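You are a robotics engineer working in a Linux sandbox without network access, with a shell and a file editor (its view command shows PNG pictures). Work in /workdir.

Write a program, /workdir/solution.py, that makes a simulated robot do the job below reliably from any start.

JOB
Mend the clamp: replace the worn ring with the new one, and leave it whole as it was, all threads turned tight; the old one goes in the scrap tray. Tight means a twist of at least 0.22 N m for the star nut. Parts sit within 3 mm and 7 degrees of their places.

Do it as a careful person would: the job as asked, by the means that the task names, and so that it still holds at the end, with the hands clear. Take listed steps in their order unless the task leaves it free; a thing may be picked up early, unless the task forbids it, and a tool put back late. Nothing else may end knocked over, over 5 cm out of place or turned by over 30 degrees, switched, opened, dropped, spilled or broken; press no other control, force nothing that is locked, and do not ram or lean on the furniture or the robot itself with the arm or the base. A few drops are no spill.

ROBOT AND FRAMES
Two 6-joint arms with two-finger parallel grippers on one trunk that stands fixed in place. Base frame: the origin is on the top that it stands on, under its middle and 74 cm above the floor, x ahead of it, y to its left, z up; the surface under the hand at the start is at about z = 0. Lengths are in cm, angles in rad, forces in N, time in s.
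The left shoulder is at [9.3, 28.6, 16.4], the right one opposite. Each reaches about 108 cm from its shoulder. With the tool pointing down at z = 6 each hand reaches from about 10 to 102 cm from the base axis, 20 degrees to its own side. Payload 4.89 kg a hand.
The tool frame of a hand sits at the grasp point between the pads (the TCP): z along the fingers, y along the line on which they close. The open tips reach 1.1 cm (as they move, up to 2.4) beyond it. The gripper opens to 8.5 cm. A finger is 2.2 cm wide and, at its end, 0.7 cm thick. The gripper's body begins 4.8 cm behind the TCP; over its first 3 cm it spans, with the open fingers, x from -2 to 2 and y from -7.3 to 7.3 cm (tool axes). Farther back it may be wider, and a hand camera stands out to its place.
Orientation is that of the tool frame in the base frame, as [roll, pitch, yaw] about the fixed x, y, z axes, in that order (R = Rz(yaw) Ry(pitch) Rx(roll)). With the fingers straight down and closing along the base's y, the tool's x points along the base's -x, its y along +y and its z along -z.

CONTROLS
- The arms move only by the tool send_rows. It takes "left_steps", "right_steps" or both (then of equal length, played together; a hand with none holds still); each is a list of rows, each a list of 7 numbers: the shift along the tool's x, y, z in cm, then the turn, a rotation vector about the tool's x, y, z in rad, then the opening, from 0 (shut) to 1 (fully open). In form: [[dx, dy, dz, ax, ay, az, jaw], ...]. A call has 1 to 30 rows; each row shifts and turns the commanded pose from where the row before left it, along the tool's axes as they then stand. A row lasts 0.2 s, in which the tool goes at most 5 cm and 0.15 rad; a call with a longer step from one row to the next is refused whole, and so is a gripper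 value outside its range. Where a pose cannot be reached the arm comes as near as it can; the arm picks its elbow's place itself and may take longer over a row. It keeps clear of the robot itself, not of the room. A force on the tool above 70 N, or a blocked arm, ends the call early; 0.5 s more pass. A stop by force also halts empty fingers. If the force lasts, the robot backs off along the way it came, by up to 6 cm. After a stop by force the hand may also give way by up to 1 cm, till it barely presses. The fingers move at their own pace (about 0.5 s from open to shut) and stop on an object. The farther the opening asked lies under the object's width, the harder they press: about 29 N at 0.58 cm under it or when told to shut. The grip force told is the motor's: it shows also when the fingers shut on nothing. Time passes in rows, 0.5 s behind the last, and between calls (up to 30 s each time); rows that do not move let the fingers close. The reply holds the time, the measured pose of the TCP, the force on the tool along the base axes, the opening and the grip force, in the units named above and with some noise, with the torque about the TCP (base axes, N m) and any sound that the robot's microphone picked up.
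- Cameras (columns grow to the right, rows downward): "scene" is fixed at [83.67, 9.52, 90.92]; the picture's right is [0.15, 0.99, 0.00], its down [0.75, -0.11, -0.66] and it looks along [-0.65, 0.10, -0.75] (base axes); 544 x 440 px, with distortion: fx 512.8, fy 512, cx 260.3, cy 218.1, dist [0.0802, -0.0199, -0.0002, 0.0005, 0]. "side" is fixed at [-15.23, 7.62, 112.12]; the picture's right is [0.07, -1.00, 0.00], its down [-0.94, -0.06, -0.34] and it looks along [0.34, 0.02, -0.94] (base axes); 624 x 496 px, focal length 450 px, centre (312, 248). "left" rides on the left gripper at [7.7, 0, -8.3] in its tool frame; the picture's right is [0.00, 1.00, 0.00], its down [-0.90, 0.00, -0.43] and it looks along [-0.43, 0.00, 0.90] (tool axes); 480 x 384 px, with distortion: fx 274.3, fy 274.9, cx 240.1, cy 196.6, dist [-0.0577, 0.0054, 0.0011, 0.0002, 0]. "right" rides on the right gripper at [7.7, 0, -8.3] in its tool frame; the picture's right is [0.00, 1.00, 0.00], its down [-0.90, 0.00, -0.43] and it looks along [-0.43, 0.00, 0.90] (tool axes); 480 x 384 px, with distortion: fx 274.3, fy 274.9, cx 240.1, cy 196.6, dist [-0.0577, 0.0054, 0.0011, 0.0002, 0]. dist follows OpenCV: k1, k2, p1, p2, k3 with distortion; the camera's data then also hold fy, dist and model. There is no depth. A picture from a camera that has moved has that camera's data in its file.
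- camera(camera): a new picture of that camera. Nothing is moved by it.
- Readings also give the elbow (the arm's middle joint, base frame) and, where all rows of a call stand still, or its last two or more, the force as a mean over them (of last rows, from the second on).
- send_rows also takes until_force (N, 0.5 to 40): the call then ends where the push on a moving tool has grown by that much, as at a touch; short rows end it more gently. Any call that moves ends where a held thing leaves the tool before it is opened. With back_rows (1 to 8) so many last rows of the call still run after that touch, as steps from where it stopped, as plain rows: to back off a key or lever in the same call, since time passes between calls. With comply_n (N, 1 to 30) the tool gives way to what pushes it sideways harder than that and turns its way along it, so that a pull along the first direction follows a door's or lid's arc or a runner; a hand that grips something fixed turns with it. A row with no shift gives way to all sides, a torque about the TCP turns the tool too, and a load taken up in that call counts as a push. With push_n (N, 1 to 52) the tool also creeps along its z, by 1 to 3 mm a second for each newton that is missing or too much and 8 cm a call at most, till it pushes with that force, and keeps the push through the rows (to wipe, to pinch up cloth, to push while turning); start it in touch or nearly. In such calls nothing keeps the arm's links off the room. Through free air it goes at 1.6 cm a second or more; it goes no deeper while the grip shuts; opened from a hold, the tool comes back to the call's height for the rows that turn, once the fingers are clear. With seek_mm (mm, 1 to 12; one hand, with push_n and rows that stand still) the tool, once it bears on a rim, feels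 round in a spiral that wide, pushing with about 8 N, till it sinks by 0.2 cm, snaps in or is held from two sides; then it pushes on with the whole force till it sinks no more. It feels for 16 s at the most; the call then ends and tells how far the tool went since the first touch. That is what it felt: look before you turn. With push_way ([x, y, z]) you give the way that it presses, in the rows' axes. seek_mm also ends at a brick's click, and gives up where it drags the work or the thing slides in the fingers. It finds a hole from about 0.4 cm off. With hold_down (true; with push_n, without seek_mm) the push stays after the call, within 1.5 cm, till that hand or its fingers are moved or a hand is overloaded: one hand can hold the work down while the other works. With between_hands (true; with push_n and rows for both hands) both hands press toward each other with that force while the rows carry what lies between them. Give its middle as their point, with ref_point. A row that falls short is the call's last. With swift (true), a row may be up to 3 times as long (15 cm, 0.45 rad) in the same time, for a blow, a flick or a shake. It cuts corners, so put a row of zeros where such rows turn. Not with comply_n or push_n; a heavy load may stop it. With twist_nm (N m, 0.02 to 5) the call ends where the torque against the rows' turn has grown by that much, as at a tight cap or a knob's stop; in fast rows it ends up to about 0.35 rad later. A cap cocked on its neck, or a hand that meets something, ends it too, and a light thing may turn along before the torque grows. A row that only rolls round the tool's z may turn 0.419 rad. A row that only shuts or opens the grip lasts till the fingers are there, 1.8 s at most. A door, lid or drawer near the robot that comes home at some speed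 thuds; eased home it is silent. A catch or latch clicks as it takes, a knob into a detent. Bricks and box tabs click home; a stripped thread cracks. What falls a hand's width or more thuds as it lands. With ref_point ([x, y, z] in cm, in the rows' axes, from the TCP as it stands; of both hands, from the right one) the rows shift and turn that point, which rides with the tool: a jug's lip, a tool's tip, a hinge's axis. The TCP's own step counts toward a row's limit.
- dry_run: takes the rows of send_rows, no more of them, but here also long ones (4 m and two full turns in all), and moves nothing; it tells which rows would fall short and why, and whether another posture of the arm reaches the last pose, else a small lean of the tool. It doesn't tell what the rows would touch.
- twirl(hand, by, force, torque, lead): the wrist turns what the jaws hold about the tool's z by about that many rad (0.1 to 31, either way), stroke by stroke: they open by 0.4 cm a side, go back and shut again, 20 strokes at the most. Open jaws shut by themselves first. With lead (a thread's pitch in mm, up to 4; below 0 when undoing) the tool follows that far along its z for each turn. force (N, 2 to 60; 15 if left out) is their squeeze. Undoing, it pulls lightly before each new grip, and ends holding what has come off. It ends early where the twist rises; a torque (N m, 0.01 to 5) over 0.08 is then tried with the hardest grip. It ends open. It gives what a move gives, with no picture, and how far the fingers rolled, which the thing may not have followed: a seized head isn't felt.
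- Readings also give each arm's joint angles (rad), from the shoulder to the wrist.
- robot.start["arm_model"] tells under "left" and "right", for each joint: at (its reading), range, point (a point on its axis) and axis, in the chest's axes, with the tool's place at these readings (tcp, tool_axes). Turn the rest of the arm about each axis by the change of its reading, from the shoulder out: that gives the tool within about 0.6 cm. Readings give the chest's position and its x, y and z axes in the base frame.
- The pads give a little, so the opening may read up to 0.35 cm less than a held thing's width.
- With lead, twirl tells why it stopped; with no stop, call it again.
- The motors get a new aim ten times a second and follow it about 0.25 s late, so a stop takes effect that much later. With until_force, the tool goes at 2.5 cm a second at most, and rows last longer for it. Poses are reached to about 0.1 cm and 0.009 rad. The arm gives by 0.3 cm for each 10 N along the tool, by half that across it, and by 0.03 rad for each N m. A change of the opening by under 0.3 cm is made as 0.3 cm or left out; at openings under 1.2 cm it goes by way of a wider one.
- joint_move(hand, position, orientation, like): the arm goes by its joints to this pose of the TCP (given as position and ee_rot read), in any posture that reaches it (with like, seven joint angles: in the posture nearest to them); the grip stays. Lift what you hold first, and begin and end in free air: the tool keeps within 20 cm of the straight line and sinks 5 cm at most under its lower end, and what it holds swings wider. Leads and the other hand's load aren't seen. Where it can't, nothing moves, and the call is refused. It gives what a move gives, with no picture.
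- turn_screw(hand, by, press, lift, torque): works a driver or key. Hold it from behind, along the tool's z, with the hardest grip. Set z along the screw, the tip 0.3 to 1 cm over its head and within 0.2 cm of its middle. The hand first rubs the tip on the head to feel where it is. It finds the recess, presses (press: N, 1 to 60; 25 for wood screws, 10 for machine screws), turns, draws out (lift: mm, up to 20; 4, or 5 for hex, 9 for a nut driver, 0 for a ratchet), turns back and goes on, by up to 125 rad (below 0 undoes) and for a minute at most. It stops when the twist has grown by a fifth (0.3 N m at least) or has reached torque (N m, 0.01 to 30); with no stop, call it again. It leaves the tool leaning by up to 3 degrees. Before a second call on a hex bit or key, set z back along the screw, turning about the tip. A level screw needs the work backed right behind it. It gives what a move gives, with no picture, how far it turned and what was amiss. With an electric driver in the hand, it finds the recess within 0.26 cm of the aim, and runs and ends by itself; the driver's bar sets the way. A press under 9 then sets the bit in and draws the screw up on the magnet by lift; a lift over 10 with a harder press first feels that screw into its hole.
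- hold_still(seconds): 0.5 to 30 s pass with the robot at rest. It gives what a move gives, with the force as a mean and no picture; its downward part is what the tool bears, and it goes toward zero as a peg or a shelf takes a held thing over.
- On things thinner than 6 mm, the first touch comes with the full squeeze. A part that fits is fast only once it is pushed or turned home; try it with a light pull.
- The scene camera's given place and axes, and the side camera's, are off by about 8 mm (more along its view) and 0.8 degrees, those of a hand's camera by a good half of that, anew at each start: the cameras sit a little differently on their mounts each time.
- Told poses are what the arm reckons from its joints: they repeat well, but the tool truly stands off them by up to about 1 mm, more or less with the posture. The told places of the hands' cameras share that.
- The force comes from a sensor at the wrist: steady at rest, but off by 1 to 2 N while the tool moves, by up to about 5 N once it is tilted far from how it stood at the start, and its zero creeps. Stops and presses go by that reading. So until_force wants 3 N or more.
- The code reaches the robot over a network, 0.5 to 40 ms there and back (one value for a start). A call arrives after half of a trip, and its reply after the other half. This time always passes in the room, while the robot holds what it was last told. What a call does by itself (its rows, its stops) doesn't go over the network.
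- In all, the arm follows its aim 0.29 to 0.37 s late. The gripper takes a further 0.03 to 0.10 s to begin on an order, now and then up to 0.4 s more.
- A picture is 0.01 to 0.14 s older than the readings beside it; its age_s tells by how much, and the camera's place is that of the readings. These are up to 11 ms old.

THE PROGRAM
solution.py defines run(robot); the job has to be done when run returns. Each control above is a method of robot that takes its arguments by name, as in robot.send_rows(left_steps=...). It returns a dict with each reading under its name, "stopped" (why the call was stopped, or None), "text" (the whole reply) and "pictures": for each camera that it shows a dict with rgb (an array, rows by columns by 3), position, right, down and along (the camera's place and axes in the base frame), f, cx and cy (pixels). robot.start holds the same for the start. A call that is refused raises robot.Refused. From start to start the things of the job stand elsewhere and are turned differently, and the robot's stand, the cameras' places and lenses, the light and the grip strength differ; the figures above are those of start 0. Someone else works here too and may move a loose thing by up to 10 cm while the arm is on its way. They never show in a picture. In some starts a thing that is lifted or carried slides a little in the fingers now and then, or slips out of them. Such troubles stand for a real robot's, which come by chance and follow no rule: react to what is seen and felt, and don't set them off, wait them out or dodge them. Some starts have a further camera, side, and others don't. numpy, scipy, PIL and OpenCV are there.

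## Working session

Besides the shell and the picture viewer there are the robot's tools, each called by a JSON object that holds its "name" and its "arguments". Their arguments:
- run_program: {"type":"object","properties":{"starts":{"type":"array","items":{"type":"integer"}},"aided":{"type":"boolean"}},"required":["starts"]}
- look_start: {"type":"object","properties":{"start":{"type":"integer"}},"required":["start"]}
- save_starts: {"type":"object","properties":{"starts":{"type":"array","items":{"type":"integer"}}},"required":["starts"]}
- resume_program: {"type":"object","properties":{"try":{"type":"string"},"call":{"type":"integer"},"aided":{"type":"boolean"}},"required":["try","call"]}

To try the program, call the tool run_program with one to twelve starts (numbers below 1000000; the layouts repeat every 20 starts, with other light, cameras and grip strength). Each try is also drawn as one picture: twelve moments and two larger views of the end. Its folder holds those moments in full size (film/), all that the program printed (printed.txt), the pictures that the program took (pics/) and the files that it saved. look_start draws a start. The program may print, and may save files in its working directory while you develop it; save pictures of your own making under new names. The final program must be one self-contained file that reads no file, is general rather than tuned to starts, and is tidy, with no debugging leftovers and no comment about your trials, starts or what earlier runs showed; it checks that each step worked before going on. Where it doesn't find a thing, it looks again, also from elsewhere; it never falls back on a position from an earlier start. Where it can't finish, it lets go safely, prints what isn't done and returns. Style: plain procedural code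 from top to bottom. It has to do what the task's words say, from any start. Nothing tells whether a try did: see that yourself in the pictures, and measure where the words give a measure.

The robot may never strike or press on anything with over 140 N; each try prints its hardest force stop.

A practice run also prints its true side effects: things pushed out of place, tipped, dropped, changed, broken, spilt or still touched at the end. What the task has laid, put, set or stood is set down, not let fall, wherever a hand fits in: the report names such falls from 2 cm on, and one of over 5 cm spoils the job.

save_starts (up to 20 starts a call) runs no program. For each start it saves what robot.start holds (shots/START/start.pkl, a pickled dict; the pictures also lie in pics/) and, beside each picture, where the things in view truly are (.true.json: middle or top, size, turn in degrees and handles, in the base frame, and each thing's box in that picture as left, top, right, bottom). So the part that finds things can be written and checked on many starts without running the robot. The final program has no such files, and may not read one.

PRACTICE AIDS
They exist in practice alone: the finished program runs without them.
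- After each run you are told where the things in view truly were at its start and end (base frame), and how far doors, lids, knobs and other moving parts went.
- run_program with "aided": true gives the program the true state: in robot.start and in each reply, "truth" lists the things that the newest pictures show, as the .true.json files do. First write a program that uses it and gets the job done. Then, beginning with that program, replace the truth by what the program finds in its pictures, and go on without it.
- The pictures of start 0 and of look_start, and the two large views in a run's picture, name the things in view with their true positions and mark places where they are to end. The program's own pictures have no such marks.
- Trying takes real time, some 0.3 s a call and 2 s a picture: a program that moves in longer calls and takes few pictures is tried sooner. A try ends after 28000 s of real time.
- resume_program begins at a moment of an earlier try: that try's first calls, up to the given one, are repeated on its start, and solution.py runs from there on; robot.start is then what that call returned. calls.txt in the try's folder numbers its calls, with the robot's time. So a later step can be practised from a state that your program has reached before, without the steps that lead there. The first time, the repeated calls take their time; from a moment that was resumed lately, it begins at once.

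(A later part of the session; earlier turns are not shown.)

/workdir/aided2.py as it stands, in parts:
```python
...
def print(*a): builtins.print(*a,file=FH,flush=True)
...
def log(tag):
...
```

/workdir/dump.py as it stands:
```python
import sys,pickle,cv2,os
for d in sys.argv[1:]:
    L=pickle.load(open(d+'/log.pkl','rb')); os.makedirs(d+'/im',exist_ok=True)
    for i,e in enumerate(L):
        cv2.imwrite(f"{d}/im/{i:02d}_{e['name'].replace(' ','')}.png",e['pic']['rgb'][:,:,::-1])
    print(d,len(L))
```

{"name": "run_program", "arguments": {"starts": [5,22,23,27,28,30,32,33,34,35,37,38], "aided": true}}

```text
start 5: the program ran to its end; ended at 396 s after 158 calls; force stops 0; side effects: none; picture: runs/016_start5/film.png
truly, at the start (base frame, cm): new ring middle [1.3, 10.0, 0.7], turned 144.0 degrees; clamp arm middle [17.5, -0.6, 11.9], turned -90.0 degrees; chip guard middle [17.5, 3.0, 8.0], turned -90.0 degrees; star nut middle [17.5, 3.0, 13.4], turned -90.0 degrees; swing scrap top [16.5, -21.0, 0.4], turned -90.0 degrees; leaflet middle [49.3, 4.0, 13.3], turned -95.0 degrees; leaflet middle [80.1, 2.0, 13.3], turned 90.0 degrees
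truly, at the end (base frame, cm): new ring middle [17.5, 3.0, 7.7], turned 89.0 degrees; clamp arm middle [17.5, -0.5, 11.9], turned -90.0 degrees; chip guard middle [17.5, 3.0, 8.0], turned -84.0 degrees; star nut middle [17.5, 3.0, 14.1], turned -80.0 degrees; worn ring middle [17.8, -18.9, 1.1], turned -90.0 degrees; swing scrap top [16.9, -21.0, 0.4], turned -91.0 degrees; scrap tray middle [16.9, -21.0, 1.5], turned -91.0 degrees; leaflet middle [49.3, 4.0, 13.3], turned -95.0 degrees
SLIDE clamp arm 347.8 go z 16.73 [-0.07 -0.02  0.22  0.    4.  ]

start 22: the program ran to its end; ended at 405 s after 157 calls; force stops 0; side effects: none; picture: runs/016_start22/film.png
truly, at the start (base frame, cm): new ring middle [34.4, 29.4, 0.7], turned 90.0 degrees; clamp arm middle [27.5, -0.6, 11.9], turned -90.0 degrees; chip guard middle [27.5, 3.0, 8.0], turned -90.0 degrees; star nut middle [27.5, 3.0, 13.4], turned -90.0 degrees; swing scrap top [26.5, -21.0, 0.4], turned -90.0 degrees; leaflet middle [56.1, 16.0, 13.3], turned -97.0 degrees; scrap tray middle [26.5, -21.0, 1.5], turned -90.0 degrees
truly, at the end (base frame, cm): new ring middle [27.5, 2.9, 7.7], turned 81.0 degrees; clamp arm middle [27.5, -0.6, 11.9], turned -90.0 degrees; chip guard middle [27.5, 3.0, 8.0], turned -90.0 degrees; star nut middle [27.5, 3.0, 14.1], turned -82.0 degrees; worn ring middle [27.7, -18.8, 1.1], turned -90.0 degrees; swing scrap top [26.8, -21.0, 0.4], turned -90.0 degrees; scrap tray middle [26.8, -21.0, 1.5], turned -90.0 degrees; leaflet middle [56.1, 16.0, 13.3], turned -97.0 degrees

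start 23: the program ran to its end; ended at 422 s after 159 calls; force stops 0; side effects: none; picture: runs/016_start23/film.png
truly, at the start (base frame, cm): new ring middle [13.7, 5.3, 0.7], turned 59.0 degrees; clamp arm middle [27.5, 9.4, 11.9], turned -90.0 degrees; chip guard middle [27.5, 13.0, 8.0], turned -90.0 degrees; star nut middle [27.5, 13.0, 13.4], turned -90.0 degrees; swing scrap top [26.5, -11.0, 0.4], turned -90.0 degrees; leaflet middle [60.7, 14.9, 13.3], turned -101.0 degrees; scrap tray middle [26.5, -11.0, 1.5], turned -90.0 degrees
truly, at the end (base frame, cm): new ring middle [27.5, 13.0, 7.7], turned 4.0 degrees; clamp arm middle [27.5, 9.5, 11.9], turned -90.0 degrees; chip guard middle [27.5, 13.0, 8.0], turned -90.0 degrees; star nut middle [27.5, 13.0, 14.1], turned -82.0 degrees; worn ring middle [27.6, -9.0, 1.1], turned -90.0 degrees; swing scrap top [26.7, -11.0, 0.4], turned -90.0 degrees; scrap tray middle [26.7, -11.0, 1.5], turned -90.0 degrees; leaflet middle [60.7, 14.9, 13.3], turned -101.0 degrees

start 27: the program ran to its end; ended at 404 s after 158 calls; force stops 0; side effects: none; picture: runs/016_start27/film.png
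truly, at the start (base frame, cm): new ring middle [34.9, 9.1, 0.7], turned -111.0 degrees; clamp arm middle [27.5, -5.6, 11.9], turned -90.0 degrees; chip guard middle [27.5, -2.0, 8.0], turned -90.0 degrees; star nut middle [27.5, -2.0, 13.4], turned -90.0 degrees; swing scrap top [26.5, -26.0, 0.4], turned -90.0 degrees; leaflet middle [51.1, 3.1, 13.3], turned -84.0 degrees; scrap tray middle [26.5, -26.0, 1.5], turned -90.0 degrees
truly, at the end (base frame, cm): new ring middle [27.5, -2.0, 7.7], turned -110.0 degrees; clamp arm middle [27.5, -5.6, 11.9], turned -90.0 degrees; chip guard middle [27.5, -2.0, 8.0], turned -145.0 degrees; star nut middle [27.5, -2.0, 14.1], turned -82.0 degrees; worn ring middle [27.9, -24.0, 1.1], turned -90.0 degrees; swing scrap top [26.9, -26.0, 0.4], turned -91.0 degrees; leaflet middle [51.1, 3.1, 13.3], turned -84.0 degrees; scrap tray middle [26.9, -26.0, 1.5], turned -91.0 degrees

start 28: the program ran to its end; ended at 429 s after 161 calls; force stops 0; side effects: none; picture: runs/016_start28/film.png
truly, at the start (base frame, cm): new ring middle [7.8, 10.3, 0.7], turned 15.0 degrees; clamp arm middle [22.5, 4.4, 11.9], turned -90.0 degrees; chip guard middle [22.5, 8.0, 8.0], turned -90.0 degrees; star nut middle [22.5, 8.0, 13.4], turned -90.0 degrees; swing scrap top [21.5, -16.0, 0.4], turned -90.0 degrees; leaflet middle [52.2, 18.7, 13.3], turned -85.0 degrees
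truly, at the end (base frame, cm): new ring middle [22.5, 8.0, 7.7], turned -45.0 degrees; clamp arm middle [22.5, 4.4, 11.9], turned -90.0 degrees; chip guard middle [22.5, 8.0, 8.0], turned -89.0 degrees; star nut middle [22.5, 8.0, 14.1], turned -68.0 degrees; worn ring middle [22.6, -13.9, 1.1], turned -80.0 degrees; swing scrap top [21.7, -16.0, 0.4], turned -90.0 degrees; scrap tray middle [21.7, -16.0, 1.5], turned -90.0 degrees; leaflet middle [52.2, 18.7, 13.3], turned -85.0 degrees
SLIDE star nut 212.7 go z 17.37 [-0.   -0.06 -0.01 13.33  0.  ]

start 30: the program ran to its end; ended at 408 s after 171 calls; force stops 0; side effects: none; picture: runs/016_start30/film.png
truly, at the start (base frame, cm): new ring middle [24.8, 25.2, 0.7], turned 122.0 degrees; clamp arm middle [22.5, 9.4, 11.9], turned -90.0 degrees; chip guard middle [22.5, 13.0, 8.0], turned -90.0 degrees; star nut middle [22.5, 13.0, 13.4], turned -90.0 degrees; swing scrap top [21.5, -11.0, 0.4], turned -90.0 degrees; leaflet middle [50.5, -0.7, 13.3], turned -104.0 degrees; leaflet middle [85.1, 12.0, 13.3], turned 90.0 degrees
truly, at the end (base frame, cm): clamp arm middle [22.5, 9.4, 11.9], turned -90.0 degrees; chip guard middle [22.5, 13.0, 8.0], turned -100.0 degrees; star nut middle [22.5, 13.0, 14.1], turned -80.0 degrees; worn ring middle [22.6, -9.0, 1.1], turned -90.0 degrees; swing scrap top [21.7, -11.0, 0.4], turned -90.0 degrees; scrap tray middle [21.7, -11.0, 1.5], turned -90.0 degrees; leaflet middle [50.5, -0.7, 13.3], turned -104.0 degrees

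start 32: the program ran to its end; ended at 388 s after 158 calls; force stops 0; side effects: none; picture: runs/016_start32/film.png
truly, at the start (base frame, cm): new ring middle [35.5, 31.8, 0.7], turned -170.0 degrees; clamp arm middle [27.5, -0.6, 11.9], turned -90.0 degrees; chip guard middle [27.5, 3.0, 8.0], turned -90.0 degrees; star nut middle [27.5, 3.0, 13.4], turned -90.0 degrees; swing scrap top [26.5, -21.0, 0.4], turned -90.0 degrees; leaflet middle [59.3, 7.8, 13.3], turned -89.0 degrees
truly, at the end (base frame, cm): new ring middle [27.6, 3.0, 7.7], turned -168.0 degrees; clamp arm middle [27.5, -0.6, 11.9], turned -90.0 degrees; chip guard middle [27.5, 3.0, 8.0], turned -90.0 degrees; star nut middle [27.5, 3.0, 14.1], turned -82.0 degrees; worn ring middle [27.5, -19.0, 1.1], turned -90.0 degrees; swing scrap top [26.6, -21.0, 0.4], turned -90.0 degrees; scrap tray middle [26.6, -21.0, 1.5], turned -90.0 degrees; leaflet middle [59.3, 7.8, 13.3], turned -89.0 degrees

start 33: the program ran to its end; ended at 438 s after 173 calls; force stops 0; side effects: none; picture: runs/016_start33/film.png
truly, at the start (base frame, cm): new ring middle [26.1, 31.7, 0.7], turned 56.0 degrees; clamp arm middle [22.5, 4.4, 11.9], turned -90.0 degrees; chip guard middle [22.5, 8.0, 8.0], turned -90.0 degrees; star nut middle [22.5, 8.0, 13.4], turned -90.0 degrees; swing scrap top [21.5, -16.0, 0.4], turned -90.0 degrees; leaflet middle [47.7, 10.7, 13.3], turned -78.0 degrees; leaflet middle [85.1, 7.0, 13.3], turned 90.0 degrees
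truly, at the end (base frame, cm): clamp arm middle [22.5, 4.4, 11.9], turned -90.0 degrees; chip guard middle [22.5, 8.0, 8.0], turned -90.0 degrees; star nut middle [22.5, 8.0, 14.1], turned -90.0 degrees; worn ring middle [22.7, -14.0, 1.1], turned -90.0 degrees; swing scrap top [21.7, -16.0, 0.4], turned -90.0 degrees; leaflet middle [47.7, 10.7, 13.3], turned -78.0 degrees; scrap tray middle [21.7, -16.0, 1.5], turned -90.0 degrees

start 34: the program ran to its end; ended at 425 s after 171 calls; force stops 0; side effects: none; picture: runs/016_start34/film.png
truly, at the start (base frame, cm): new ring middle [9.3, 16.5, 0.7], turned -174.0 degrees; clamp arm middle [22.5, 4.4, 11.9], turned -90.0 degrees; chip guard middle [22.5, 8.0, 8.0], turned -90.0 degrees; star nut middle [22.5, 8.0, 13.4], turned -90.0 degrees; swing scrap top [21.5, -16.0, 0.4], turned -90.0 degrees; leaflet middle [48.8, 17.5, 13.3], turned -105.0 degrees; scrap tray middle [21.5, -16.0, 1.5], turned -90.0 degrees
truly, at the end (base frame, cm): new ring middle [22.5, 8.0, 7.7], turned -176.0 degrees; clamp arm middle [22.6, 4.4, 11.9], turned -90.0 degrees; chip guard middle [22.5, 8.0, 8.0], turned -145.0 degrees; star nut middle [22.5, 8.0, 14.1], turned -81.0 degrees; worn ring middle [22.8, -14.0, 1.1], turned -90.0 degrees; swing scrap top [21.9, -16.0, 0.4], turned -91.0 degrees; leaflet middle [48.8, 17.5, 13.3], turned -105.0 degrees; scrap tray middle [21.9, -16.0, 1.5], turned -91.0 degrees

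start 35: the program ran to its end; ended at 416 s after 172 calls; force stops 0; side effects: none; picture: runs/016_start35/film.png
truly, at the start (base frame, cm): new ring middle [6.8, 6.9, 0.7], turned 162.0 degrees; clamp arm middle [22.5, 9.4, 11.9], turned -90.0 degrees; chip guard middle [22.5, 13.0, 8.0], turned -90.0 degrees; star nut middle [22.5, 13.0, 13.4], turned -90.0 degrees; swing scrap top [21.5, -11.0, 0.4], turned -90.0 degrees; leaflet middle [50.1, 5.7, 13.3], turned -96.0 degrees
truly, at the end (base frame, cm): new ring middle [6.8, 6.9, 0.7], turned 162.0 degrees; clamp arm middle [22.5, 9.4, 11.9], turned -90.0 degrees; chip guard middle [22.5, 13.0, 8.0], turned -145.0 degrees; star nut middle [22.5, 13.0, 14.1], turned -80.0 degrees; worn ring middle [22.8, -9.0, 1.1], turned -90.0 degrees; swing scrap top [21.8, -11.0, 0.4], turned -90.0 degrees; leaflet middle [50.1, 5.7, 13.3], turned -96.0 degrees; scrap tray middle [21.8, -11.0, 1.5], turned -90.0 degrees
SHORT [6.8  6.9  2.75] [6.74 6.93 5.9 ]
LOST 309.5 [ 6.73  6.94 17.5 ] {'name': 'new ring', 'centre': [6.8, 6.9, 0.7], 'size': [3.6, 3.6, 1.4], 'yaw': 162.0, 'tilt': 0, 'foot_top_z': [0.0, 1.4]}
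SHORT [6.8  6.9  2.75] [6.8  6.91 5.87]
LOST 323.3 [ 6.78  6.92 17.5 ] {'name': 'new ring', 'centre': [6.8, 6.9, 0.7], 'size': [3.6, 3.6, 1.4], 'yaw': 162.0, 'tilt': 0, 'foot_top_z': [0.0, 1.4]}

start 37: the program ran to its end; ended at 416 s after 159 calls; force stops 0; side effects: none; picture: runs/016_start37/film.png
truly, at the start (base frame, cm): new ring middle [9.9, 3.3, 0.7], turned -12.0 degrees; clamp arm middle [27.5, -5.6, 11.9], turned -90.0 degrees; chip guard middle [27.5, -2.0, 8.0], turned -90.0 degrees; star nut middle [27.5, -2.0, 13.4], turned -90.0 degrees; swing scrap top [26.5, -26.0, 0.4], turned -90.0 degrees; leaflet middle [51.8, 7.2, 13.3], turned -73.0 degrees
truly, at the end (base frame, cm): new ring middle [27.5, -2.0, 7.7], turned -67.0 degrees; clamp arm middle [27.5, -5.6, 11.9], turned -89.0 degrees; chip guard middle [27.5, -2.0, 8.0], turned -102.0 degrees; star nut middle [27.5, -2.0, 14.1], turned -82.0 degrees; worn ring middle [27.8, -23.9, 1.1], turned -90.0 degrees; swing scrap top [26.8, -26.0, 0.4], turned -91.0 degrees; leaflet middle [51.8, 7.2, 13.3], turned -73.0 degrees; scrap tray middle [26.8, -26.0, 1.5], turned -91.0 degrees

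start 38: the program ran to its end; ended at 413 s after 171 calls; force stops 0; side effects: none; picture: runs/016_start38/film.png
truly, at the start (base frame, cm): new ring middle [13.3, 22.4, 0.7], turned 54.0 degrees; clamp arm middle [22.5, 4.4, 11.9], turned -90.0 degrees; chip guard middle [22.5, 8.0, 8.0], turned -90.0 degrees; star nut middle [22.5, 8.0, 13.4], turned -90.0 degrees; swing scrap top [21.5, -16.0, 0.4], turned -90.0 degrees; leaflet middle [47.1, -4.8, 13.3], turned -88.0 degrees; scrap tray middle [21.5, -16.0, 1.5], turned -90.0 degrees
truly, at the end (base frame, cm): new ring middle [22.6, 8.0, 7.7], turned 95.0 degrees; clamp arm middle [22.5, 4.4, 11.9], turned -90.0 degrees; chip guard middle [22.5, 8.0, 8.0], turned -145.0 degrees; star nut middle [22.5, 8.0, 14.1], turned -82.0 degrees; worn ring middle [22.8, -14.0, 1.1], turned -90.0 degrees; swing scrap top [21.9, -16.0, 0.4], turned -90.0 degrees; leaflet middle [47.1, -4.8, 13.3], turned -88.0 degrees; scrap tray middle [21.9, -16.0, 1.5], turned -90.0 degrees
```

```bash
cd /workdir; python dump.py runs/016_start* >/dev/null; for d in runs/016_start*; do echo $d $(grep spots $d/log.txt | tr -d 'aray()[]' | cut -c6-) '|' $(grep PICK $d/log.txt | sed "s/.*'centre': \[\([^]]*\)\].*/\1;/" | tr -d ' '); done; grep -h -B4 -A3 SLIDE runs/016_start5/log.txt | cut -c1-200; grep -h seek runs/016_start*/log.txt | grep -v nut| cut -c1-190; grep -h "heard" runs/016_start*/log.txt | grep -v pop| cut -c1-140; grep -h -A1 "reach\|short" runs/016_start5/log.txt | head
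```

```text
runs/016_start22 16., 3., 27., 15., 38., 14., 16., 14. | 34.4,29.4,0.7; 38.0,14.0,1.0; 16.0,1.9,1.5; 27.0,15.0,1.2;
runs/016_start23 39., 13., 30., 25., 16., 15., 41., 24. | 13.7,5.3,0.7; 16.0,15.0,1.0; 39.0,11.9,1.5; 30.0,25.0,1.2;
runs/016_start27 16., -2., 24., 10., 13., 9., 31., 19. | 34.9,9.1,0.7; 13.0,8.9,1.0; 16.0,-3.1,1.5; 24.1,9.9,1.2;
runs/016_start28 34., 8., 25., 20., 33., -8., 33., 28. | 7.8,10.3,0.7; 32.9,-7.9,1.0; 34.0,7.0,1.5; 24.9,19.9,1.2;
runs/016_start30 11., 13., 34., 13., 35., 24., 32., -3. | 24.8,25.2,0.7; 31.4,-3.0,0.7; 35.0,24.1,1.0; 11.0,11.9,1.5; 34.0,13.1,1.2;
runs/016_start32 16., 3., 39., 3., 27., 15., 38., 14. | 35.5,31.8,0.7; 27.0,14.9,1.0; 16.0,1.9,1.5; 39.0,2.9,1.2;
runs/016_start33 11., 11., 25., 20., 33., -7., 10., -12. | 26.1,31.7,0.7; 9.6,-12.1,0.7; 33.0,-7.0,1.0; 11.0,10.0,1.5; 25.0,20.0,1.2;
runs/016_start34 32., 26., 23., 19., 12., 8., 10., -12. | 9.3,16.5,0.7; 9.5,-12.0,0.7; 12.0,8.0,1.0; 32.0,25.1,1.5; 23.0,19.0,1.2;
runs/016_start35 34., 22., 33., 7., 12., 14., 34., 33. | 6.8,6.9,0.7; 6.8,6.9,0.7; 12.0,14.0,1.0; 34.1,20.9,1.5; 33.0,7.0,1.2;
runs/016_start37 16., -5., 27., 10., 39., -12., 16., 12. | 9.9,3.3,0.7; 39.0,-12.0,1.0; 16.0,-6.1,1.5; 27.2,10.0,1.2;
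runs/016_start38 11., 11., 25., 20., 10., -12., 31., -7. | 13.3,22.4,0.7; 30.5,-7.0,0.7; 10.1,-12.0,1.0; 11.1,10.0,1.5; 25.0,19.9,1.2;
runs/016_start5 29., 3., 17., 15., 28., 14., 28., -13. | 1.3,10.0,0.7; 28.1,14.0,1.0; 29.0,1.9,1.5; 17.0,15.0,1.2;
go t 342.6 [29.0, 3.03, 2.6] F [-0.6, 0.1, 0.0] w 5.02 g 0.0  | 
go t 343.9 [28.99, 3.03, 2.59] F [-1.0, 1.0, -0.1] w 2.58 g 32.0  | 
go t 345.5 [28.9, 3.07, 17.53] F [-0.3, 0.0, -4.3] w 2.58 g 32.3 IN clamp arm [-1.07  0.    1.03] yaw 0 tilt 0 | 
go t 346.9 [17.48, 0.51, 18.01] F [0.2, 0.3, -3.2] w 2.58 g 31.7 IN clamp arm [-1.11  0.02  1.11] yaw 0 tilt 0 | 
SLIDE clamp arm 347.8 go z 16.73 [-0.07 -0.02  0.22  0.    4.  ]
go t 347.8 [17.5, 0.48, 16.73] F [-0.5, 0.1, -2.6] w 2.58 g 31.7 IN clamp arm [-1.18  0.    1.33] yaw 0 tilt 4 | 
go t 351.1 [17.5, 0.58, 13.43] F [-0.9, -0.1, -2.8] w 2.58 g 32.0 IN clamp arm [-1.18  0.    1.33] yaw 0 tilt 4 | stopped in row 14 (left hand): the force on the tool changed by as much as was asked; 
seek t 357.0 [17.52, 0.64, 13.06] F [-0.1, -0.2, -2.2] w 2.58 g 32.0 IN clamp arm [-1.11 -0.03  1.19] yaw 360 tilt 1 | stopped in row 1 (left hand): it sank and bears again, or is held from two sides;
seek t 316.6 [27.44, 13.04, 9.75] F [0.5, -1.2, -0.4] w 3.6 g 38.4 IN new ring [-0.02  0.04  2.05] yaw 94 tilt 0 | stopped in row 1 (left hand): it sank and bears again, or is held from two 
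seek t 381.6 [27.52, 10.53, 12.95] F [-0.2, 0.0, -1.7] w 2.61 g 38.1 IN clamp arm [-1.04 -0.02  1.04] yaw 360 tilt 1 | stopped in row 1 (left hand): it sank and bears again, or is held from 
seek t 300.6 [22.61, 7.96, 9.77] F [1.4, 0.4, 1.0] w 3.47 g 42.9 IN new ring [ 0.04 -0.11  1.67] yaw 45 tilt 0 | stopped in row 1 (left hand): it sank and bears again, or is held from two si
seek t 328.3 [22.49, 7.99, 10.13] F [1.6, 0.4, 1.5] w 5.24 g 43.8 IN chip guard [ 0.03 -0.01  1.93] yaw 1 tilt 2 | stopped in row 1 (left hand): it sank and bears again, or is held from two 
seek t 345.5 [22.5, 7.86, 10.07] F [4.9, 7.3, 6.7] w 5.24 g 44.0 IN chip guard [ 0.04 -0.01  1.97] yaw 1 tilt 2 | 
seek t 362.3 [22.65, 8.02, 10.03] F [-0.9, 1.7, 10.3] w 5.24 g 43.5 IN chip guard [ 0.04 -0.1   1.93] yaw 1 tilt 0 | 
seek t 300.6 [27.56, 2.92, 9.73] F [0.0, 0.1, 1.6] w 3.51 g 30.7 IN new ring [0.09 0.05 2.03] yaw 282 tilt 0 | stopped in row 1 (left hand): it sank and bears again, or is held from two side
seek t 307.1 [27.43, -2.01, 9.73] F [1.3, -1.1, 0.6] w 3.57 g 43.9 IN new ring [0.12 0.05 2.03] yaw 23 tilt 1 | stopped in row 1 (left hand): it sank and bears again, or is held from two sid
seek t 375.4 [27.43, -4.53, 12.94] F [15.8, 3.2, 2.6] w 2.6 g 43.3 IN clamp arm [-1.08  0.03  1.03] yaw 0 tilt 1 | 
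seek t 357.0 [17.52, 0.64, 13.06] F [-0.1, -0.2, -2.2] w 2.58 g 32.0 IN clamp arm [-1.11 -0.03  1.19] yaw 360 tilt 1 | stopped in row 1 (left hand): it sank and bears again, or is held from 
go t 346.1 [27.56, 3.02, 11.28] F [0.0, 3.9, 21.3] w 2.89 g 1.4  | heard: snap
go t 347.7 [27.6, 13.05, 11.27] F [-2.7, 1.6, 22.4] w 2.87 g 3.2  | heard: snap
go t 344.6 [27.52, -1.97, 11.24] F [-1.6, 4.1, 21.0] w 2.79 g 2.5  | heard: snap
go t 372.1 [22.54, 7.96, 11.32] F [-4.0, 4.1, 22.4] w 2.88 g 3.3  | heard: snap
go t 351.7 [22.58, 13.02, 11.27] F [-4.5, 4.2, 24.0] w 2.88 g 3.7  | heard: snap
go t 331.2 [27.55, 3.09, 11.27] F [-3.1, 5.3, 22.7] w 2.83 g 2.3  | heard: snap
go t 369.3 [22.49, 7.98, 11.26] F [-5.7, 4.4, 23.5] w 2.75 g 6.9  | heard: snap
go t 364.6 [22.55, 8.01, 11.27] F [-3.9, 4.5, 22.4] w 2.88 g 3.9  | heard: snap
go t 355.5 [22.52, 13.0, 11.27] F [-3.4, 1.5, 23.6] w 2.88 g 3.3  | heard: snap
go t 339.5 [27.63, -2.06, 11.24] F [-0.5, 2.7, 18.9] w 2.88 g 1.7  | heard: snap
go t 355.8 [22.63, 7.94, 11.26] F [0.1, 5.0, 23.4] w 2.76 g 1.6  | heard: snap
go t 333.5 [17.57, 2.99, 11.26] F [-3.2, 5.5, 22.4] w 2.89 g 2.7  | heard: snap
every row is in reach
go t 273.5 [17.47, 3.05, 17.51] F [-0.4, 0.0, -0.4] w 3.61 g 31.5 IN worn ring [0.05 0.02 2.11] yaw 0 tilt 0 | 
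```

```bash
cd /workdir && cat > slides.py <<'EOF'
import re,sys,numpy as np
for f in sys.argv[1:]:
    prev=None
    for l in open(f):
        m=re.match(r'(\w+) t ([\d.]+) \[([^]]*)\].*IN (.*) \[([^]]*)\] yaw (\d+) tilt (\d+) \|(.*)',l)
        if not m: prev=None; continue
        v=np.r_[np.array(m[5].split(),float),int(m[6]),int(m[7])]
        if prev is None:
            e={'star nut':1.8,'clamp arm':1.08,'chip guard':1.45}.get(m[4],2.1)
            if abs(v[2]-e)>0.2: print(f[5:17],m[2],m[4],'first',v)
        else:
            d=v-prev; d[3]=(d[3]+180)%360-180
            if np.abs(d[:3]).max()>0.17 or abs(d[3])>3 or abs(d[4])>1.5: print(f[5:17],m[1],m[2],m[4],'z',m[3].split(',')[2],d.round(2),m[8][:20])
        prev=v
EOF
python slides.py runs/016_start*/log.txt runs/015_start*/log.txt; grep -n "IN new\|IN chip" runs/016_start28/log.txt | tail -16 | cut -c1-150
```

```text
016_start27/ go 221.6 star nut z  17.52 [-0.1   0.18  0.06 -1.    0.  ]  
016_start28/ go 232.5 clamp arm z  3.83 [-0.06  0.06  0.08  0.    2.  ]  
016_start28/ go 273.2 worn ring z  4.45 [ 0.01 -0.04 -0.07 10.    0.  ]  
016_start28/ go 296.6 new ring z  12.6 [-0.09  0.03 -0.28 -3.    0.  ]  stopped in row 17 (
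016_start28/ 314.5 chip guard first [ 0.08 -0.07  1.95  0.    2.  ]
016_start28/ seek 362.3 chip guard z  10.03 [ 0.   -0.09 -0.04  0.   -2.  ]  
016_start28/ go 406.8 star nut z  15.87 [ 0.04  0.02  0.06  0.   -2.  ]  stopped in row 6 (l
016_start30/ go 234.7 clamp arm z  3.86 [-0.01 -0.06  0.11  0.    3.  ]  
016_start30/ go 250.9 chip guard z  17.53 [ 0.    0.03 -0.05 -5.    0.  ]  
016_start30/ go 336.2 chip guard z  18.03 [ 0.04 -0.11  0.02 -4.    0.  ]  
016_start33/ go 224.0 star nut z  4.16 [ 0.02  0.01 -0.02 -6.    0.  ]  
016_start33/ go 310.7 new ring z  3.79 [-0.03 -0.01 -0.02 -7.    0.  ]  
016_start33/ 401.0 star nut first [-4.00e-02  0.00e+00  2.16e+00  1.73e+02  1.00e+00]
016_start34/ go 401.2 star nut z  15.87 [ 0.02  0.05  0.07  0.   -2.  ]  stopped in row 5 (l
016_start35/ 306.9 new ring first [-1.30e-01 -3.00e-02  1.68e+01  1.97e+02  0.00e+00]
016_start35/ 320.8 new ring first [-3.000e-02  2.000e-02  1.679e+01  1.970e+02  0.000e+00]
016_start35/ go 392.4 star nut z  15.79 [ 0.  -0.   0.1  0.  -2. ]  stopped in row 5 (l
016_start37/ go 255.0 chip guard z  17.53 [ 0.12  0.12 -0.01 -6.    0.  ]  
016_start37/ go 393.4 star nut z  15.81 [ 0.02  0.04  0.09  0.   -3.  ]  stopped in row 6 (l
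016_start5/l go 235.8 clamp arm z  3.78 [-0.1  -0.02  0.18  0.    3.  ]  
016_start5/l go 237.4 clamp arm z  3.04 [ 0.05  0.07 -0.04  0.   -2.  ]  stopped in row 5 (l
016_start5/l go 256.7 chip guard z  3.62 [0.   0.   0.02 6.   0.  ]  
016_start5/l 347.8 clamp arm first [-1.18  0.    1.33  0.    4.  ]
016_start5/l seek 357.0 clamp arm z  13.06 [ 0.07 -0.03 -0.14  0.   -3.  ]  stopped in row 1 (l
015_start5/l 251.7 chip guard first [-4.00e-02 -1.00e-02  9.41e+00  3.59e+02  0.00e+00]
45:go t 249.8 [22.49, 8.07, 17.53] F [0.7, -0.1, -0.2] w 5.24 g 43.9 IN chip guard [ 0.03 -0.09  1.53] yaw 0 tilt 0 | 
46:go t 251.8 [32.99, -7.96, 17.45] F [0.9, 0.6, -0.5] w 5.24 g 43.0 IN chip guard [ 0.06 -0.09  1.55] yaw 0 tilt 0 | 
47:go t 253.5 [32.98, -7.96, 3.54] F [1.5, 0.4, 0.3] w 5.24 g 43.1 IN chip guard [ 0.06 -0.08  1.54] yaw 0 tilt 0 | 
48:go t 255.2 [33.0, -7.95, 2.51] F [0.6, 0.1, 1.1] w 5.24 g 43.4 IN chip guard [ 0.05 -0.1   1.51] yaw 0 tilt 0 | stopped in row 6 (left hand): the f
70:go t 289.6 [7.78, 10.31, 17.41] F [0.9, 0.4, 0.0] w 3.53 g 44.3 IN new ring [ 0.06 -0.06  2.01] yaw 48 tilt 0 | 
71:go t 291.8 [22.5, 8.0, 18.0] F [1.3, 0.2, 0.5] w 3.53 g 43.9 IN new ring [ 0.01 -0.1   2.  ] yaw 48 tilt 0 | 
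72:go t 292.7 [22.63, 7.96, 16.88] F [0.3, 0.2, -0.1] w 3.53 g 43.3 IN new ring [ 0.05 -0.03  1.98] yaw 48 tilt 0 | 
73:go t 296.6 [22.6, 7.95, 12.6] F [1.0, 0.4, 0.6] w 3.47 g 42.6 IN new ring [-0.04  0.    1.7 ] yaw 45 tilt 0 | stopped in row 17 (left hand): the fo
74:seek t 300.6 [22.61, 7.96, 9.77] F [1.4, 0.4, 1.0] w 3.47 g 42.9 IN new ring [ 0.04 -0.11  1.67] yaw 45 tilt 0 | stopped in row 1 (left hand): it s
83:go t 314.5 [32.87, -7.87, 17.45] F [0.9, 0.3, -0.4] w 5.24 g 44.0 IN chip guard [ 0.08 -0.07  1.95] yaw 0 tilt 2 | 
84:go t 316.5 [22.56, 8.05, 17.92] F [1.2, 0.4, -0.2] w 5.24 g 44.1 IN chip guard [ 0.06 -0.07  2.02] yaw 0 tilt 2 | 
85:go t 317.4 [22.54, 7.93, 16.79] F [1.2, 0.2, 0.1] w 5.24 g 43.7 IN chip guard [ 0.07 -0.04  1.99] yaw 0 tilt 2 | 
86:go t 322.8 [22.57, 7.93, 10.11] F [0.1, 0.6, 2.0] w 5.24 g 43.9 IN chip guard [ 0.07 -0.07  2.01] yaw 0 tilt 2 | stopped in row 24 (left hand): the
87:seek t 328.3 [22.49, 7.99, 10.13] F [1.6, 0.4, 1.5] w 5.24 g 43.8 IN chip guard [ 0.03 -0.01  1.93] yaw 1 tilt 2 | stopped in row 1 (left hand): it
88:seek t 345.5 [22.5, 7.86, 10.07] F [4.9, 7.3, 6.7] w 5.24 g 44.0 IN chip guard [ 0.04 -0.01  1.97] yaw 1 tilt 2 | 
89:seek t 362.3 [22.65, 8.02, 10.03] F [-0.9, 1.7, 10.3] w 5.24 g 43.5 IN chip guard [ 0.04 -0.1   1.93] yaw 1 tilt 0 | 
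```

```bash
cd /workdir && cat > vd.py <<'EOF'
import pickle,glob,math,numpy as np,cv2
from scipy.spatial.transform import Rotation as Rot
np.set_printoptions(precision=2,suppress=True,linewidth=200)
def load(d): return pickle.load(open(d+'/log.pkl','rb'))
def tool(e): return np.array(e['read']['left_position'],float),Rot.from_euler('xyz',e['read']['left_ee_rot']).as_matrix()
def tr(e,name):
    for t in e['truth']:
        if t['name']==name: return t
def cam(pic,he=np.zeros(6)):
    A=np.array([pic['right'],pic['down'],pic['along']],float).T; A=Rot.from_matrix(A).as_matrix()
    return np.array(pic['position'],float)+A@he[:3],A@Rot.from_rotvec(he[3:]).as_matrix()
def proj(pic,P,he=np.zeros(6)):
    o,A=cam(pic,he); q=(np.asarray(P,float)-o)@A; x=q[...,0]/q[...,2]; y=q[...,1]/q[...,2]
    k1,k2,p1,p2,k3=pic.get('dist',[0]*5); r=x*x+y*y; s=1+r*(k1+r*(k2+r*k3))
    return np.stack([pic['cx']+pic['f']*(x*s+2*p1*x*y+p2*(r+2*x*x)),pic['cy']+pic.get('fy',pic['f'])*(y*s+p1*(r+2*y*y)+2*p2*x*y)],-1)
def rect(pic,c,z,half,res,he=np.zeros(6)):
    a=np.arange(-half,half+1e-6,res); X,Y=np.meshgrid(a+c[0],-a+c[1]); uv=proj(pic,np.stack([X,Y,np.full_like(X,z)],-1),he).astype(np.float32)
    return cv2.remap(pic['rgb'],uv[...,0],uv[...,1],cv2.INTER_CUBIC)
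def grid(im,half,res,step=1):
    im=im.copy()
    for v in np.arange(-int(half),int(half)+.01,step):
        k=int(round((v+half)/res))
        for w in np.arange(-int(half),int(half)+.01,step):
            cv2.circle(im,(k,int(round((w+half)/res))),1,(255,0,0) if v*w else (255,255,0),-1)
    return im
EOF
python - <<'EOF'
from vd import *
L=load('runs/016_start22'); print({k:v for k,v in L[4]['pic'].items() if k!='rgb'}); print(L[4]['read'].keys())
c=np.array(tr(L[4],'star nut')['centre'])
ims=[grid(rect(L[i]['pic'],c[:2]-[0,3],1.3,10,0.03),10,0.03) for i in (4,6,7)]
cv2.imwrite('v/a.png',np.hstack(ims)[:,:,::-1])
for i in (0,1,3,4,5,6,7):
    p,R=tool(L[i]); o,A=cam(L[i]['pic']); print(R.T@(o-p),(R.T@A).ravel().round(3))
EOF
```

```text
{'position': array([19.77,  3.09, 27.38]), 'right': array([ 0.,  1., -0.]), 'down': array([ 0.9 , -0.  ,  0.43]), 'along': array([ 0.43, -0.  , -0.9 ]), 'f': 274.3, 'cx': 240.1, 'cy': 196.6, 'fy': 274.9, 'dist': array([-0.06,  0.01,  0.  ,  0.  ,  0.  ]), 'model': 'radial', 'age_s': 0.05}
dict_keys(['stopped', 'text', 'clock', 'left_position', 'left_ee_rot', 'left_force', 'left_torque', 'left_width', 'left_grip_force', 'left_joint angles', 'left_elbow', 'right_position', 'right_ee_rot', 'right_force', 'right_torque', 'right_width', 'right_grip_force', 'right_joint angles', 'right_elbow', "left joints allow a turn about the tool's z of", 'chest position', 'chest axes'])
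[ 7.71  0.08 -8.37] [ 0.   -0.9  -0.43  1.    0.    0.   -0.   -0.43  0.9 ]
[ 7.75  0.03 -8.35] [ 0.   -0.9  -0.43  1.    0.    0.   -0.   -0.43  0.9 ]
[ 7.74  0.06 -8.34] [-0.   -0.9  -0.43  1.   -0.    0.   -0.   -0.43  0.9 ]
[ 7.73  0.04 -8.3 ] [-0.   -0.9  -0.43  1.   -0.    0.   -0.   -0.43  0.9 ]
[ 7.62  0.04 -8.36] [-0.   -0.9  -0.43  1.   -0.    0.   -0.   -0.43  0.9 ]
[ 7.75 -0.05 -8.37] [-0.   -0.9  -0.43  1.   -0.   -0.    0.   -0.43  0.9 ]
[ 7.65 -0.05 -8.4 ] [-0.   -0.9  -0.43  1.   -0.   -0.    0.   -0.43  0.9 ]
```

View /workdir/v/a.png

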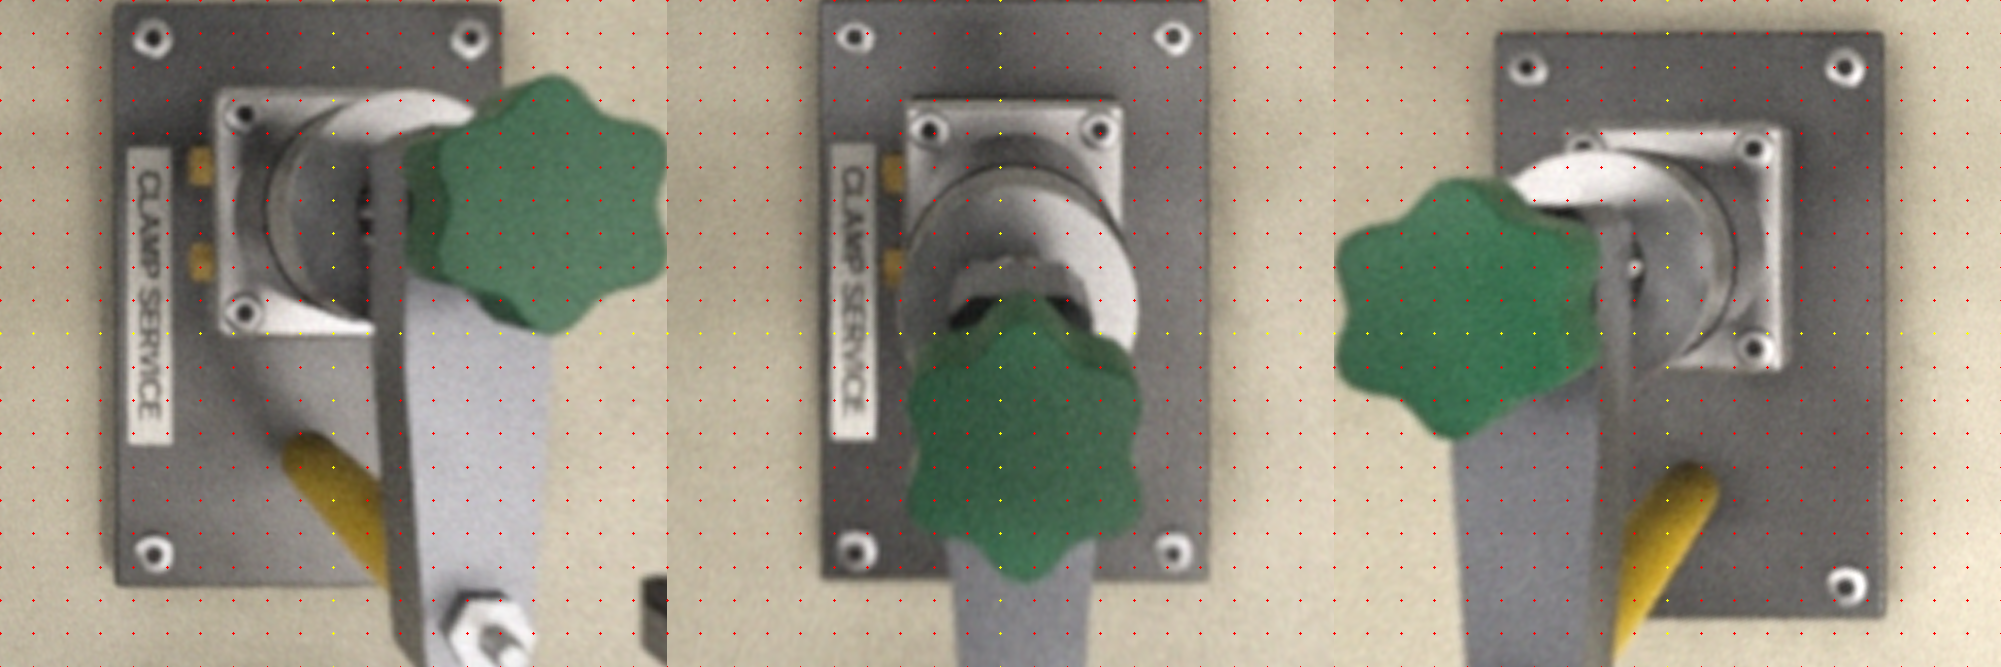

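```bash
cd /workdir && cat > ba.py <<'EOF'
from vd import *
from scipy.optimize import least_squares
def screws(g):
    a,b,c,z,f,zf=g
    return np.array([[s*a,y,z] for s in(-1,1) for y in (b,-c)]+[[s*f,t*f,zf] for s in(-1,1) for t in(-1,1)])
def dots(pic,P,he,reach):
    G=cv2.cvtColor(pic['rgb'],cv2.COLOR_RGB2GRAY).astype(np.float32); out=[]
    res=0.04; n=int(reach/res)+16; a=np.arange(-n,n+1)*res; X,Y=np.meshgrid(a,a)
    r=np.hypot(*np.meshgrid(*[np.arange(-16,17)*res]*2)); T=(np.exp(-((r-0.42)/0.13)**2)-np.exp(-(r/0.2)**2)*0.7).astype(np.float32)
    for p in P:
        uv=proj(pic,p+np.stack([X,Y,0*X],-1),he).astype(np.float32); im=cv2.remap(G,uv[...,0],uv[...,1],cv2.INTER_CUBIC,borderMode=cv2.BORDER_REPLICATE)
        s=cv2.matchTemplate(im,T,cv2.TM_CCOEFF_NORMED); j,i=np.unravel_index(s.argmax(),s.shape)
        out.append((proj(pic,p+[a[i+16],a[j+16],0],he),s.max()))
    return out
def place(g,x):
    c,s=math.cos(x[8]),math.sin(x[8]); return screws(g)@np.array([[c,s,0],[-s,c,0],[0,0,1]])+[x[6],x[7],0]
def solve(L,g,idx=(3,4,5,6,7)):
    c=tr(L[4],'star nut')['centre']; x=np.r_[np.zeros(6),c[0],c[1],0]
    for reach in (1.2,0.4):
        obs=[(i,k,uv,s) for i in idx for k,(uv,s) in enumerate(dots(L[i]['pic'],place(g,x),x[:6],reach)) if s>0.5]
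        f=lambda x:res(L,g,x,obs)
        x=least_squares(f,x,loss='cauchy',f_scale=1 if reach>1 else .5).x
    return x,obs,c
def res(L,g,x,obs):
    P=place(g,x); U={i:proj(L[i]['pic'],P,x[:6]) for i in {o[0] for o in obs}}
    return np.r_[np.concatenate([U[i][k]-uv for i,k,uv,s in obs]),x[:3]/1.5,x[3:6]/0.02]
if __name__=='__main__':
    D=[]
    for d in sorted(glob.glob('runs/01[456]_*')):
        L=load(d)[:8]; D.append((d,L))
    g=np.array([4.7,5.4,10.0,1.5,2.45,2.8])
    for it in range(2):
        S=[solve(L,g) for d,L in D]
        def F(v):
            out=[]
            for n,((d,L),(x,obs,c)) in enumerate(zip(D[::2],S[::2])):
                xx=v[6+9*n:15+9*n]; out+= [res(L,v[:6],xx,obs),(xx[6:8]-c[:2])/0.3,xx[:3]/0.5]
            return np.concatenate(out)
        v=least_squares(F,np.r_[g,np.concatenate([s[0] for s in S[::2]])],loss='cauchy',f_scale=.5,max_nfev=12).x; g=v[:6]; print('g',g.round(3))
    for (d,L) in D:
        x,obs,c=solve(L,g); r=res(L,g,x,obs)[:-6].reshape(-1,2); r=np.hypot(*r.T)
        print(d[5:],'he',x[:3],np.degrees(x[3:6]),'err mm',10*(x[6:8]-c[:2]),'yaw %.2f'%math.degrees(x[8]),len(obs),(r<1.5).sum(),'med %.2f'%np.median(r),'s %.2f'%np.median([o[3] for o in obs]))
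EOF
time python ba.py
```

```text
g [4.79 5.66 9.92 1.37 2.45 3.29]
g [ 4.8   5.32 10.27  1.33  2.64  4.21]
014_start1 he [-0.26  0.    1.63] [ 0.06 -0.19 -0.07] err mm [ 0.1  -0.43] yaw 0.06 20 19 med 0.08 s 0.81
014_start4 he [ 0.23 -0.03  0.89] [ 0.21 -0.04 -0.03] err mm [0.93 0.25] yaw -0.40 18 17 med 0.21 s 0.83
014_start5 he [ 0.69 -0.03  0.98] [-0.21  0.   -0.04] err mm [-0.5  -0.88] yaw 0.30 18 16 med 0.23 s 0.80
014_start6 he [-0.1   0.25  0.13] [ 0.09 -0.38 -0.1 ] err mm [ 1.22 -0.78] yaw 0.14 19 17 med 0.11 s 0.82
015_start10 he [ 0.44 -0.14 -0.07] [-0.12  0.04 -0.01] err mm [-0.12 -0.64] yaw -0.04 17 16 med 0.06 s 0.82
015_start11 he [-0.44 -0.24  0.71] [-0.37 -0.4  -0.12] err mm [-1.39  1.45] yaw 0.25 20 19 med 0.25 s 0.85
015_start12 he [-0.22  0.13 -0.1 ] [0.08 0.04 0.04] err mm [ 0.89 -0.93] yaw 0.31 19 17 med 0.24 s 0.83
015_start13 he [-0.64  0.43  0.74] [-0.05 -0.13 -0.02] err mm [0.8 0.2] yaw 0.46 19 18 med 0.27 s 0.79
015_start14 he [-0.12  0.2  -0.03] [0.5  0.05 0.03] err mm [ 0.16 -0.67] yaw -0.30 19 17 med 0.18 s 0.79
015_start15 he [0.16 0.05 0.43] [0.06 0.23 0.08] err mm [ 0.15 -0.74] yaw 0.29 19 17 med 0.16 s 0.86
015_start2 he [0.61 0.12 0.09] [ 0.34  0.02 -0.03] err mm [-0.32 -0.5 ] yaw -0.24 21 19 med 0.06 s 0.87
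015_start3 he [ 0.44 -0.11  1.27] [-0.46  0.15  0.05] err mm [ 0.68 -0.12] yaw -0.08 17 16 med 0.05 s 0.83
015_start5 he [0.67 0.05 1.  ] [-0.05  0.08  0.01] err mm [-0.31 -0.94] yaw 0.32 20 18 med 0.12 s 0.82
015_start7 he [-0.28  0.28  0.46] [0.23 0.26 0.13] err mm [0.46 0.05] yaw 0.26 18 17 med 0.07 s 0.84
015_start8 he [ 0.21 -0.5  -0.43] [-0.03 -0.22 -0.12] err mm [ 0.93 -0.31] yaw -0.48 19 17 med 0.10 s 0.81
015_start9 he [ 0.13 -0.12  0.19] [0.31 0.43 0.12] err mm [0.29 0.53] yaw -0.19 18 17 med 0.30 s 0.76
016_start22 he [-0.32  0.37  0.03] [-0.35 -0.4  -0.11] err mm [-0.87  0.51] yaw 0.04 18 17 med 0.08 s 0.79
016_start23 he [-0.2  -0.73  0.53] [0.08 0.21 0.1 ] err mm [0.73 0.02] yaw 0.31 18 18 med 0.12 s 0.81
016_start27 he [-0.1  -0.05 -0.31] [ 0.4  -0.01  0.01] err mm [-0.59  0.26] yaw -0.15 18 18 med 0.20 s 0.77
016_start28 he [ 0.08 -0.04  0.73] [-0.   -0.11 -0.06] err mm [ 0.1 -0.6] yaw -0.21 16 16 med 0.08 s 0.85
016_start30 he [-0.14 -0.09 -0.26] [-0.26 -0.05 -0.01] err mm [0.79 0.12] yaw 0.14 17 17 med 0.11 s 0.82
016_start32 he [ 0.21 -0.37  0.81] [-0.03 -0.13 -0.1 ] err mm [0.96 0.08] yaw 0.44 19 17 med 0.33 s 0.84
016_start33 he [0.11 0.06 0.84] [0.01 0.61 0.13] err mm [ 0.28 -0.53] yaw 0.11 16 16 med 0.18 s 0.84
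016_start34 he [ 0.6   0.31 -0.2 ] [ 0.03 -0.17 -0.12] err mm [0.83 0.14] yaw -0.33 19 18 med 0.12 s 0.84
016_start35 he [-0.31  0.04  1.1 ] [-0.12 -0.43 -0.11] err mm [-0.28 -0.77] yaw -0.39 18 18 med 0.06 s 0.81
016_start37 he [-0.15  0.03 -0.16] [ 0.64 -0.27 -0.1 ] err mm [ 0.91 -0.21] yaw -0.52 19 18 med 0.36 s 0.82
016_start38 he [-0.17  0.04  0.15] [-0.26 -0.05 -0.01] err mm [-0.36 -0.09] yaw 0.10 19 18 med 0.24 s 0.75
016_start5 he [ 0.69 -0.07  1.01] [-0.27  0.03 -0.04] err mm [-0.34 -0.93] yaw 0.35 19 17 med 0.24 s 0.81
real	0m30.689s
user	0m31.575s
sys	0m0.785s
```

```bash
cd /workdir && sed -i 's/a,b,c,z,f,zf=g/a,b,c,z,f,zf,f2=g/; s/\[s\*f,t\*f,zf\]/[s*f,t*f2,zf]/; s/g=np.array(\[4.7,5.4,10.0,1.5,2.45,2.8\])/g=np.array([4.8,5.3,10.2,1.5,2.25,4.2,2.64])/; s/v\[6+9\*n:15+9\*n\]/v[7+9*n:16+9*n]/; s/v\[:6\],xx/v[:7],xx/; s/g=v\[:6\]/g=v[:7]/; s/D\[::2\],S\[::2\]/D,S/; s/for s in S\[::2\]/for s in S/' ba.py && time python ba.py
```

```text
g [ 4.78  5.29 10.24  1.53  2.42  3.47  2.82]
g [ 4.8   5.32 10.3   1.48  2.42  3.37  2.83]
014_start1 he [-0.26  0.04  1.44] [-0.02 -0.18 -0.06] err mm [ 0.09 -0.39] yaw 0.06 21 21 med 0.10 s 0.81
014_start4 he [0.22 0.02 0.7 ] [ 0.17 -0.01 -0.02] err mm [0.95 0.4 ] yaw -0.42 18 18 med 0.09 s 0.83
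014_start5 he [0.69 0.07 0.8 ] [-0.15  0.01 -0.04] err mm [-0.49 -0.77] yaw 0.29 20 20 med 0.10 s 0.81
014_start6 he [-0.05  0.32 -0.04] [ 0.09 -0.48 -0.12] err mm [ 1.24 -0.68] yaw 0.14 20 20 med 0.09 s 0.81
015_start10 he [ 0.44 -0.1  -0.25] [-0.16  0.04 -0.01] err mm [-0.12 -0.51] yaw -0.02 19 19 med 0.06 s 0.82
015_start11 he [-0.52 -0.21  0.54] [-0.45 -0.27 -0.09] err mm [-1.33  1.54] yaw 0.25 22 22 med 0.05 s 0.85
015_start12 he [-0.2   0.2  -0.27] [0.08 0.01 0.02] err mm [ 0.88 -0.77] yaw 0.31 20 20 med 0.13 s 0.83
015_start13 he [-0.65  0.44  0.55] [-0.17 -0.12 -0.03] err mm [0.77 0.29] yaw 0.48 20 20 med 0.32 s 0.78
015_start14 he [-0.17  0.22 -0.2 ] [0.41 0.12 0.08] err mm [ 0.18 -0.55] yaw -0.30 21 21 med 0.25 s 0.79
015_start15 he [0.12 0.09 0.25] [-0.01  0.3   0.1 ] err mm [ 0.14 -0.6 ] yaw 0.32 21 21 med 0.16 s 0.84
015_start2 he [ 0.56  0.12 -0.1 ] [0.19 0.09 0.01] err mm [-0.33 -0.41] yaw -0.27 21 21 med 0.04 s 0.87
015_start3 he [ 0.42 -0.04  1.11] [-0.46  0.21  0.07] err mm [ 0.67 -0.02] yaw -0.10 18 18 med 0.09 s 0.82
015_start5 he [0.68 0.03 0.81] [-0.23  0.06 -0.02] err mm [-0.34 -0.82] yaw 0.35 20 20 med 0.18 s 0.82
015_start7 he [-0.3   0.37  0.29] [0.26 0.28 0.14] err mm [0.48 0.15] yaw 0.27 19 19 med 0.08 s 0.83
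015_start8 he [ 0.19 -0.52 -0.6 ] [-0.19 -0.18 -0.1 ] err mm [ 0.84 -0.17] yaw -0.50 22 22 med 0.04 s 0.81
015_start9 he [-0.   -0.1   0.01] [0.23 0.7  0.14] err mm [0.27 0.7 ] yaw -0.14 19 19 med 0.15 s 0.75
016_start22 he [-0.28  0.42 -0.15] [-0.39 -0.48 -0.11] err mm [-0.91  0.61] yaw 0.06 19 19 med 0.08 s 0.78
016_start23 he [-0.19 -0.69  0.34] [0.02 0.19 0.1 ] err mm [0.73 0.08] yaw 0.32 19 19 med 0.07 s 0.80
016_start27 he [-0.11 -0.02 -0.49] [0.31 0.01 0.02] err mm [-0.64  0.29] yaw -0.16 18 18 med 0.08 s 0.77
016_start28 he [0.07 0.05 0.56] [ 0.05 -0.1  -0.05] err mm [ 0.13 -0.48] yaw -0.21 18 18 med 0.07 s 0.84
016_start30 he [-0.2  -0.1  -0.43] [-0.39  0.05  0.04] err mm [0.78 0.31] yaw 0.10 20 20 med 0.12 s 0.80
016_start32 he [ 0.18 -0.37  0.63] [-0.19 -0.09 -0.08] err mm [0.99 0.11] yaw 0.45 20 20 med 0.23 s 0.84
016_start33 he [0.1  0.1  0.65] [-0.05  0.62  0.13] err mm [ 0.39 -0.47] yaw 0.13 18 18 med 0.05 s 0.83
016_start34 he [ 0.64  0.37 -0.38] [ 0.01 -0.25 -0.16] err mm [0.77 0.17] yaw -0.30 21 21 med 0.08 s 0.84
016_start35 he [-0.36  0.14  0.93] [-0.05 -0.36 -0.09] err mm [-0.27 -0.69] yaw -0.37 20 20 med 0.06 s 0.80
016_start37 he [-0.19  0.1  -0.33] [ 0.64 -0.18 -0.07] err mm [ 0.88 -0.02] yaw -0.49 19 19 med 0.38 s 0.82
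016_start38 he [-0.18  0.05 -0.04] [-0.38 -0.04 -0.02] err mm [-0.38  0.02] yaw 0.13 20 20 med 0.19 s 0.75
016_start5 he [0.7  0.   0.82] [-0.26  0.01 -0.04] err mm [-0.41 -0.92] yaw 0.34 20 20 med 0.08 s 0.81
real	1m16.595s
user	1m18.056s
sys	0m0.560s
```

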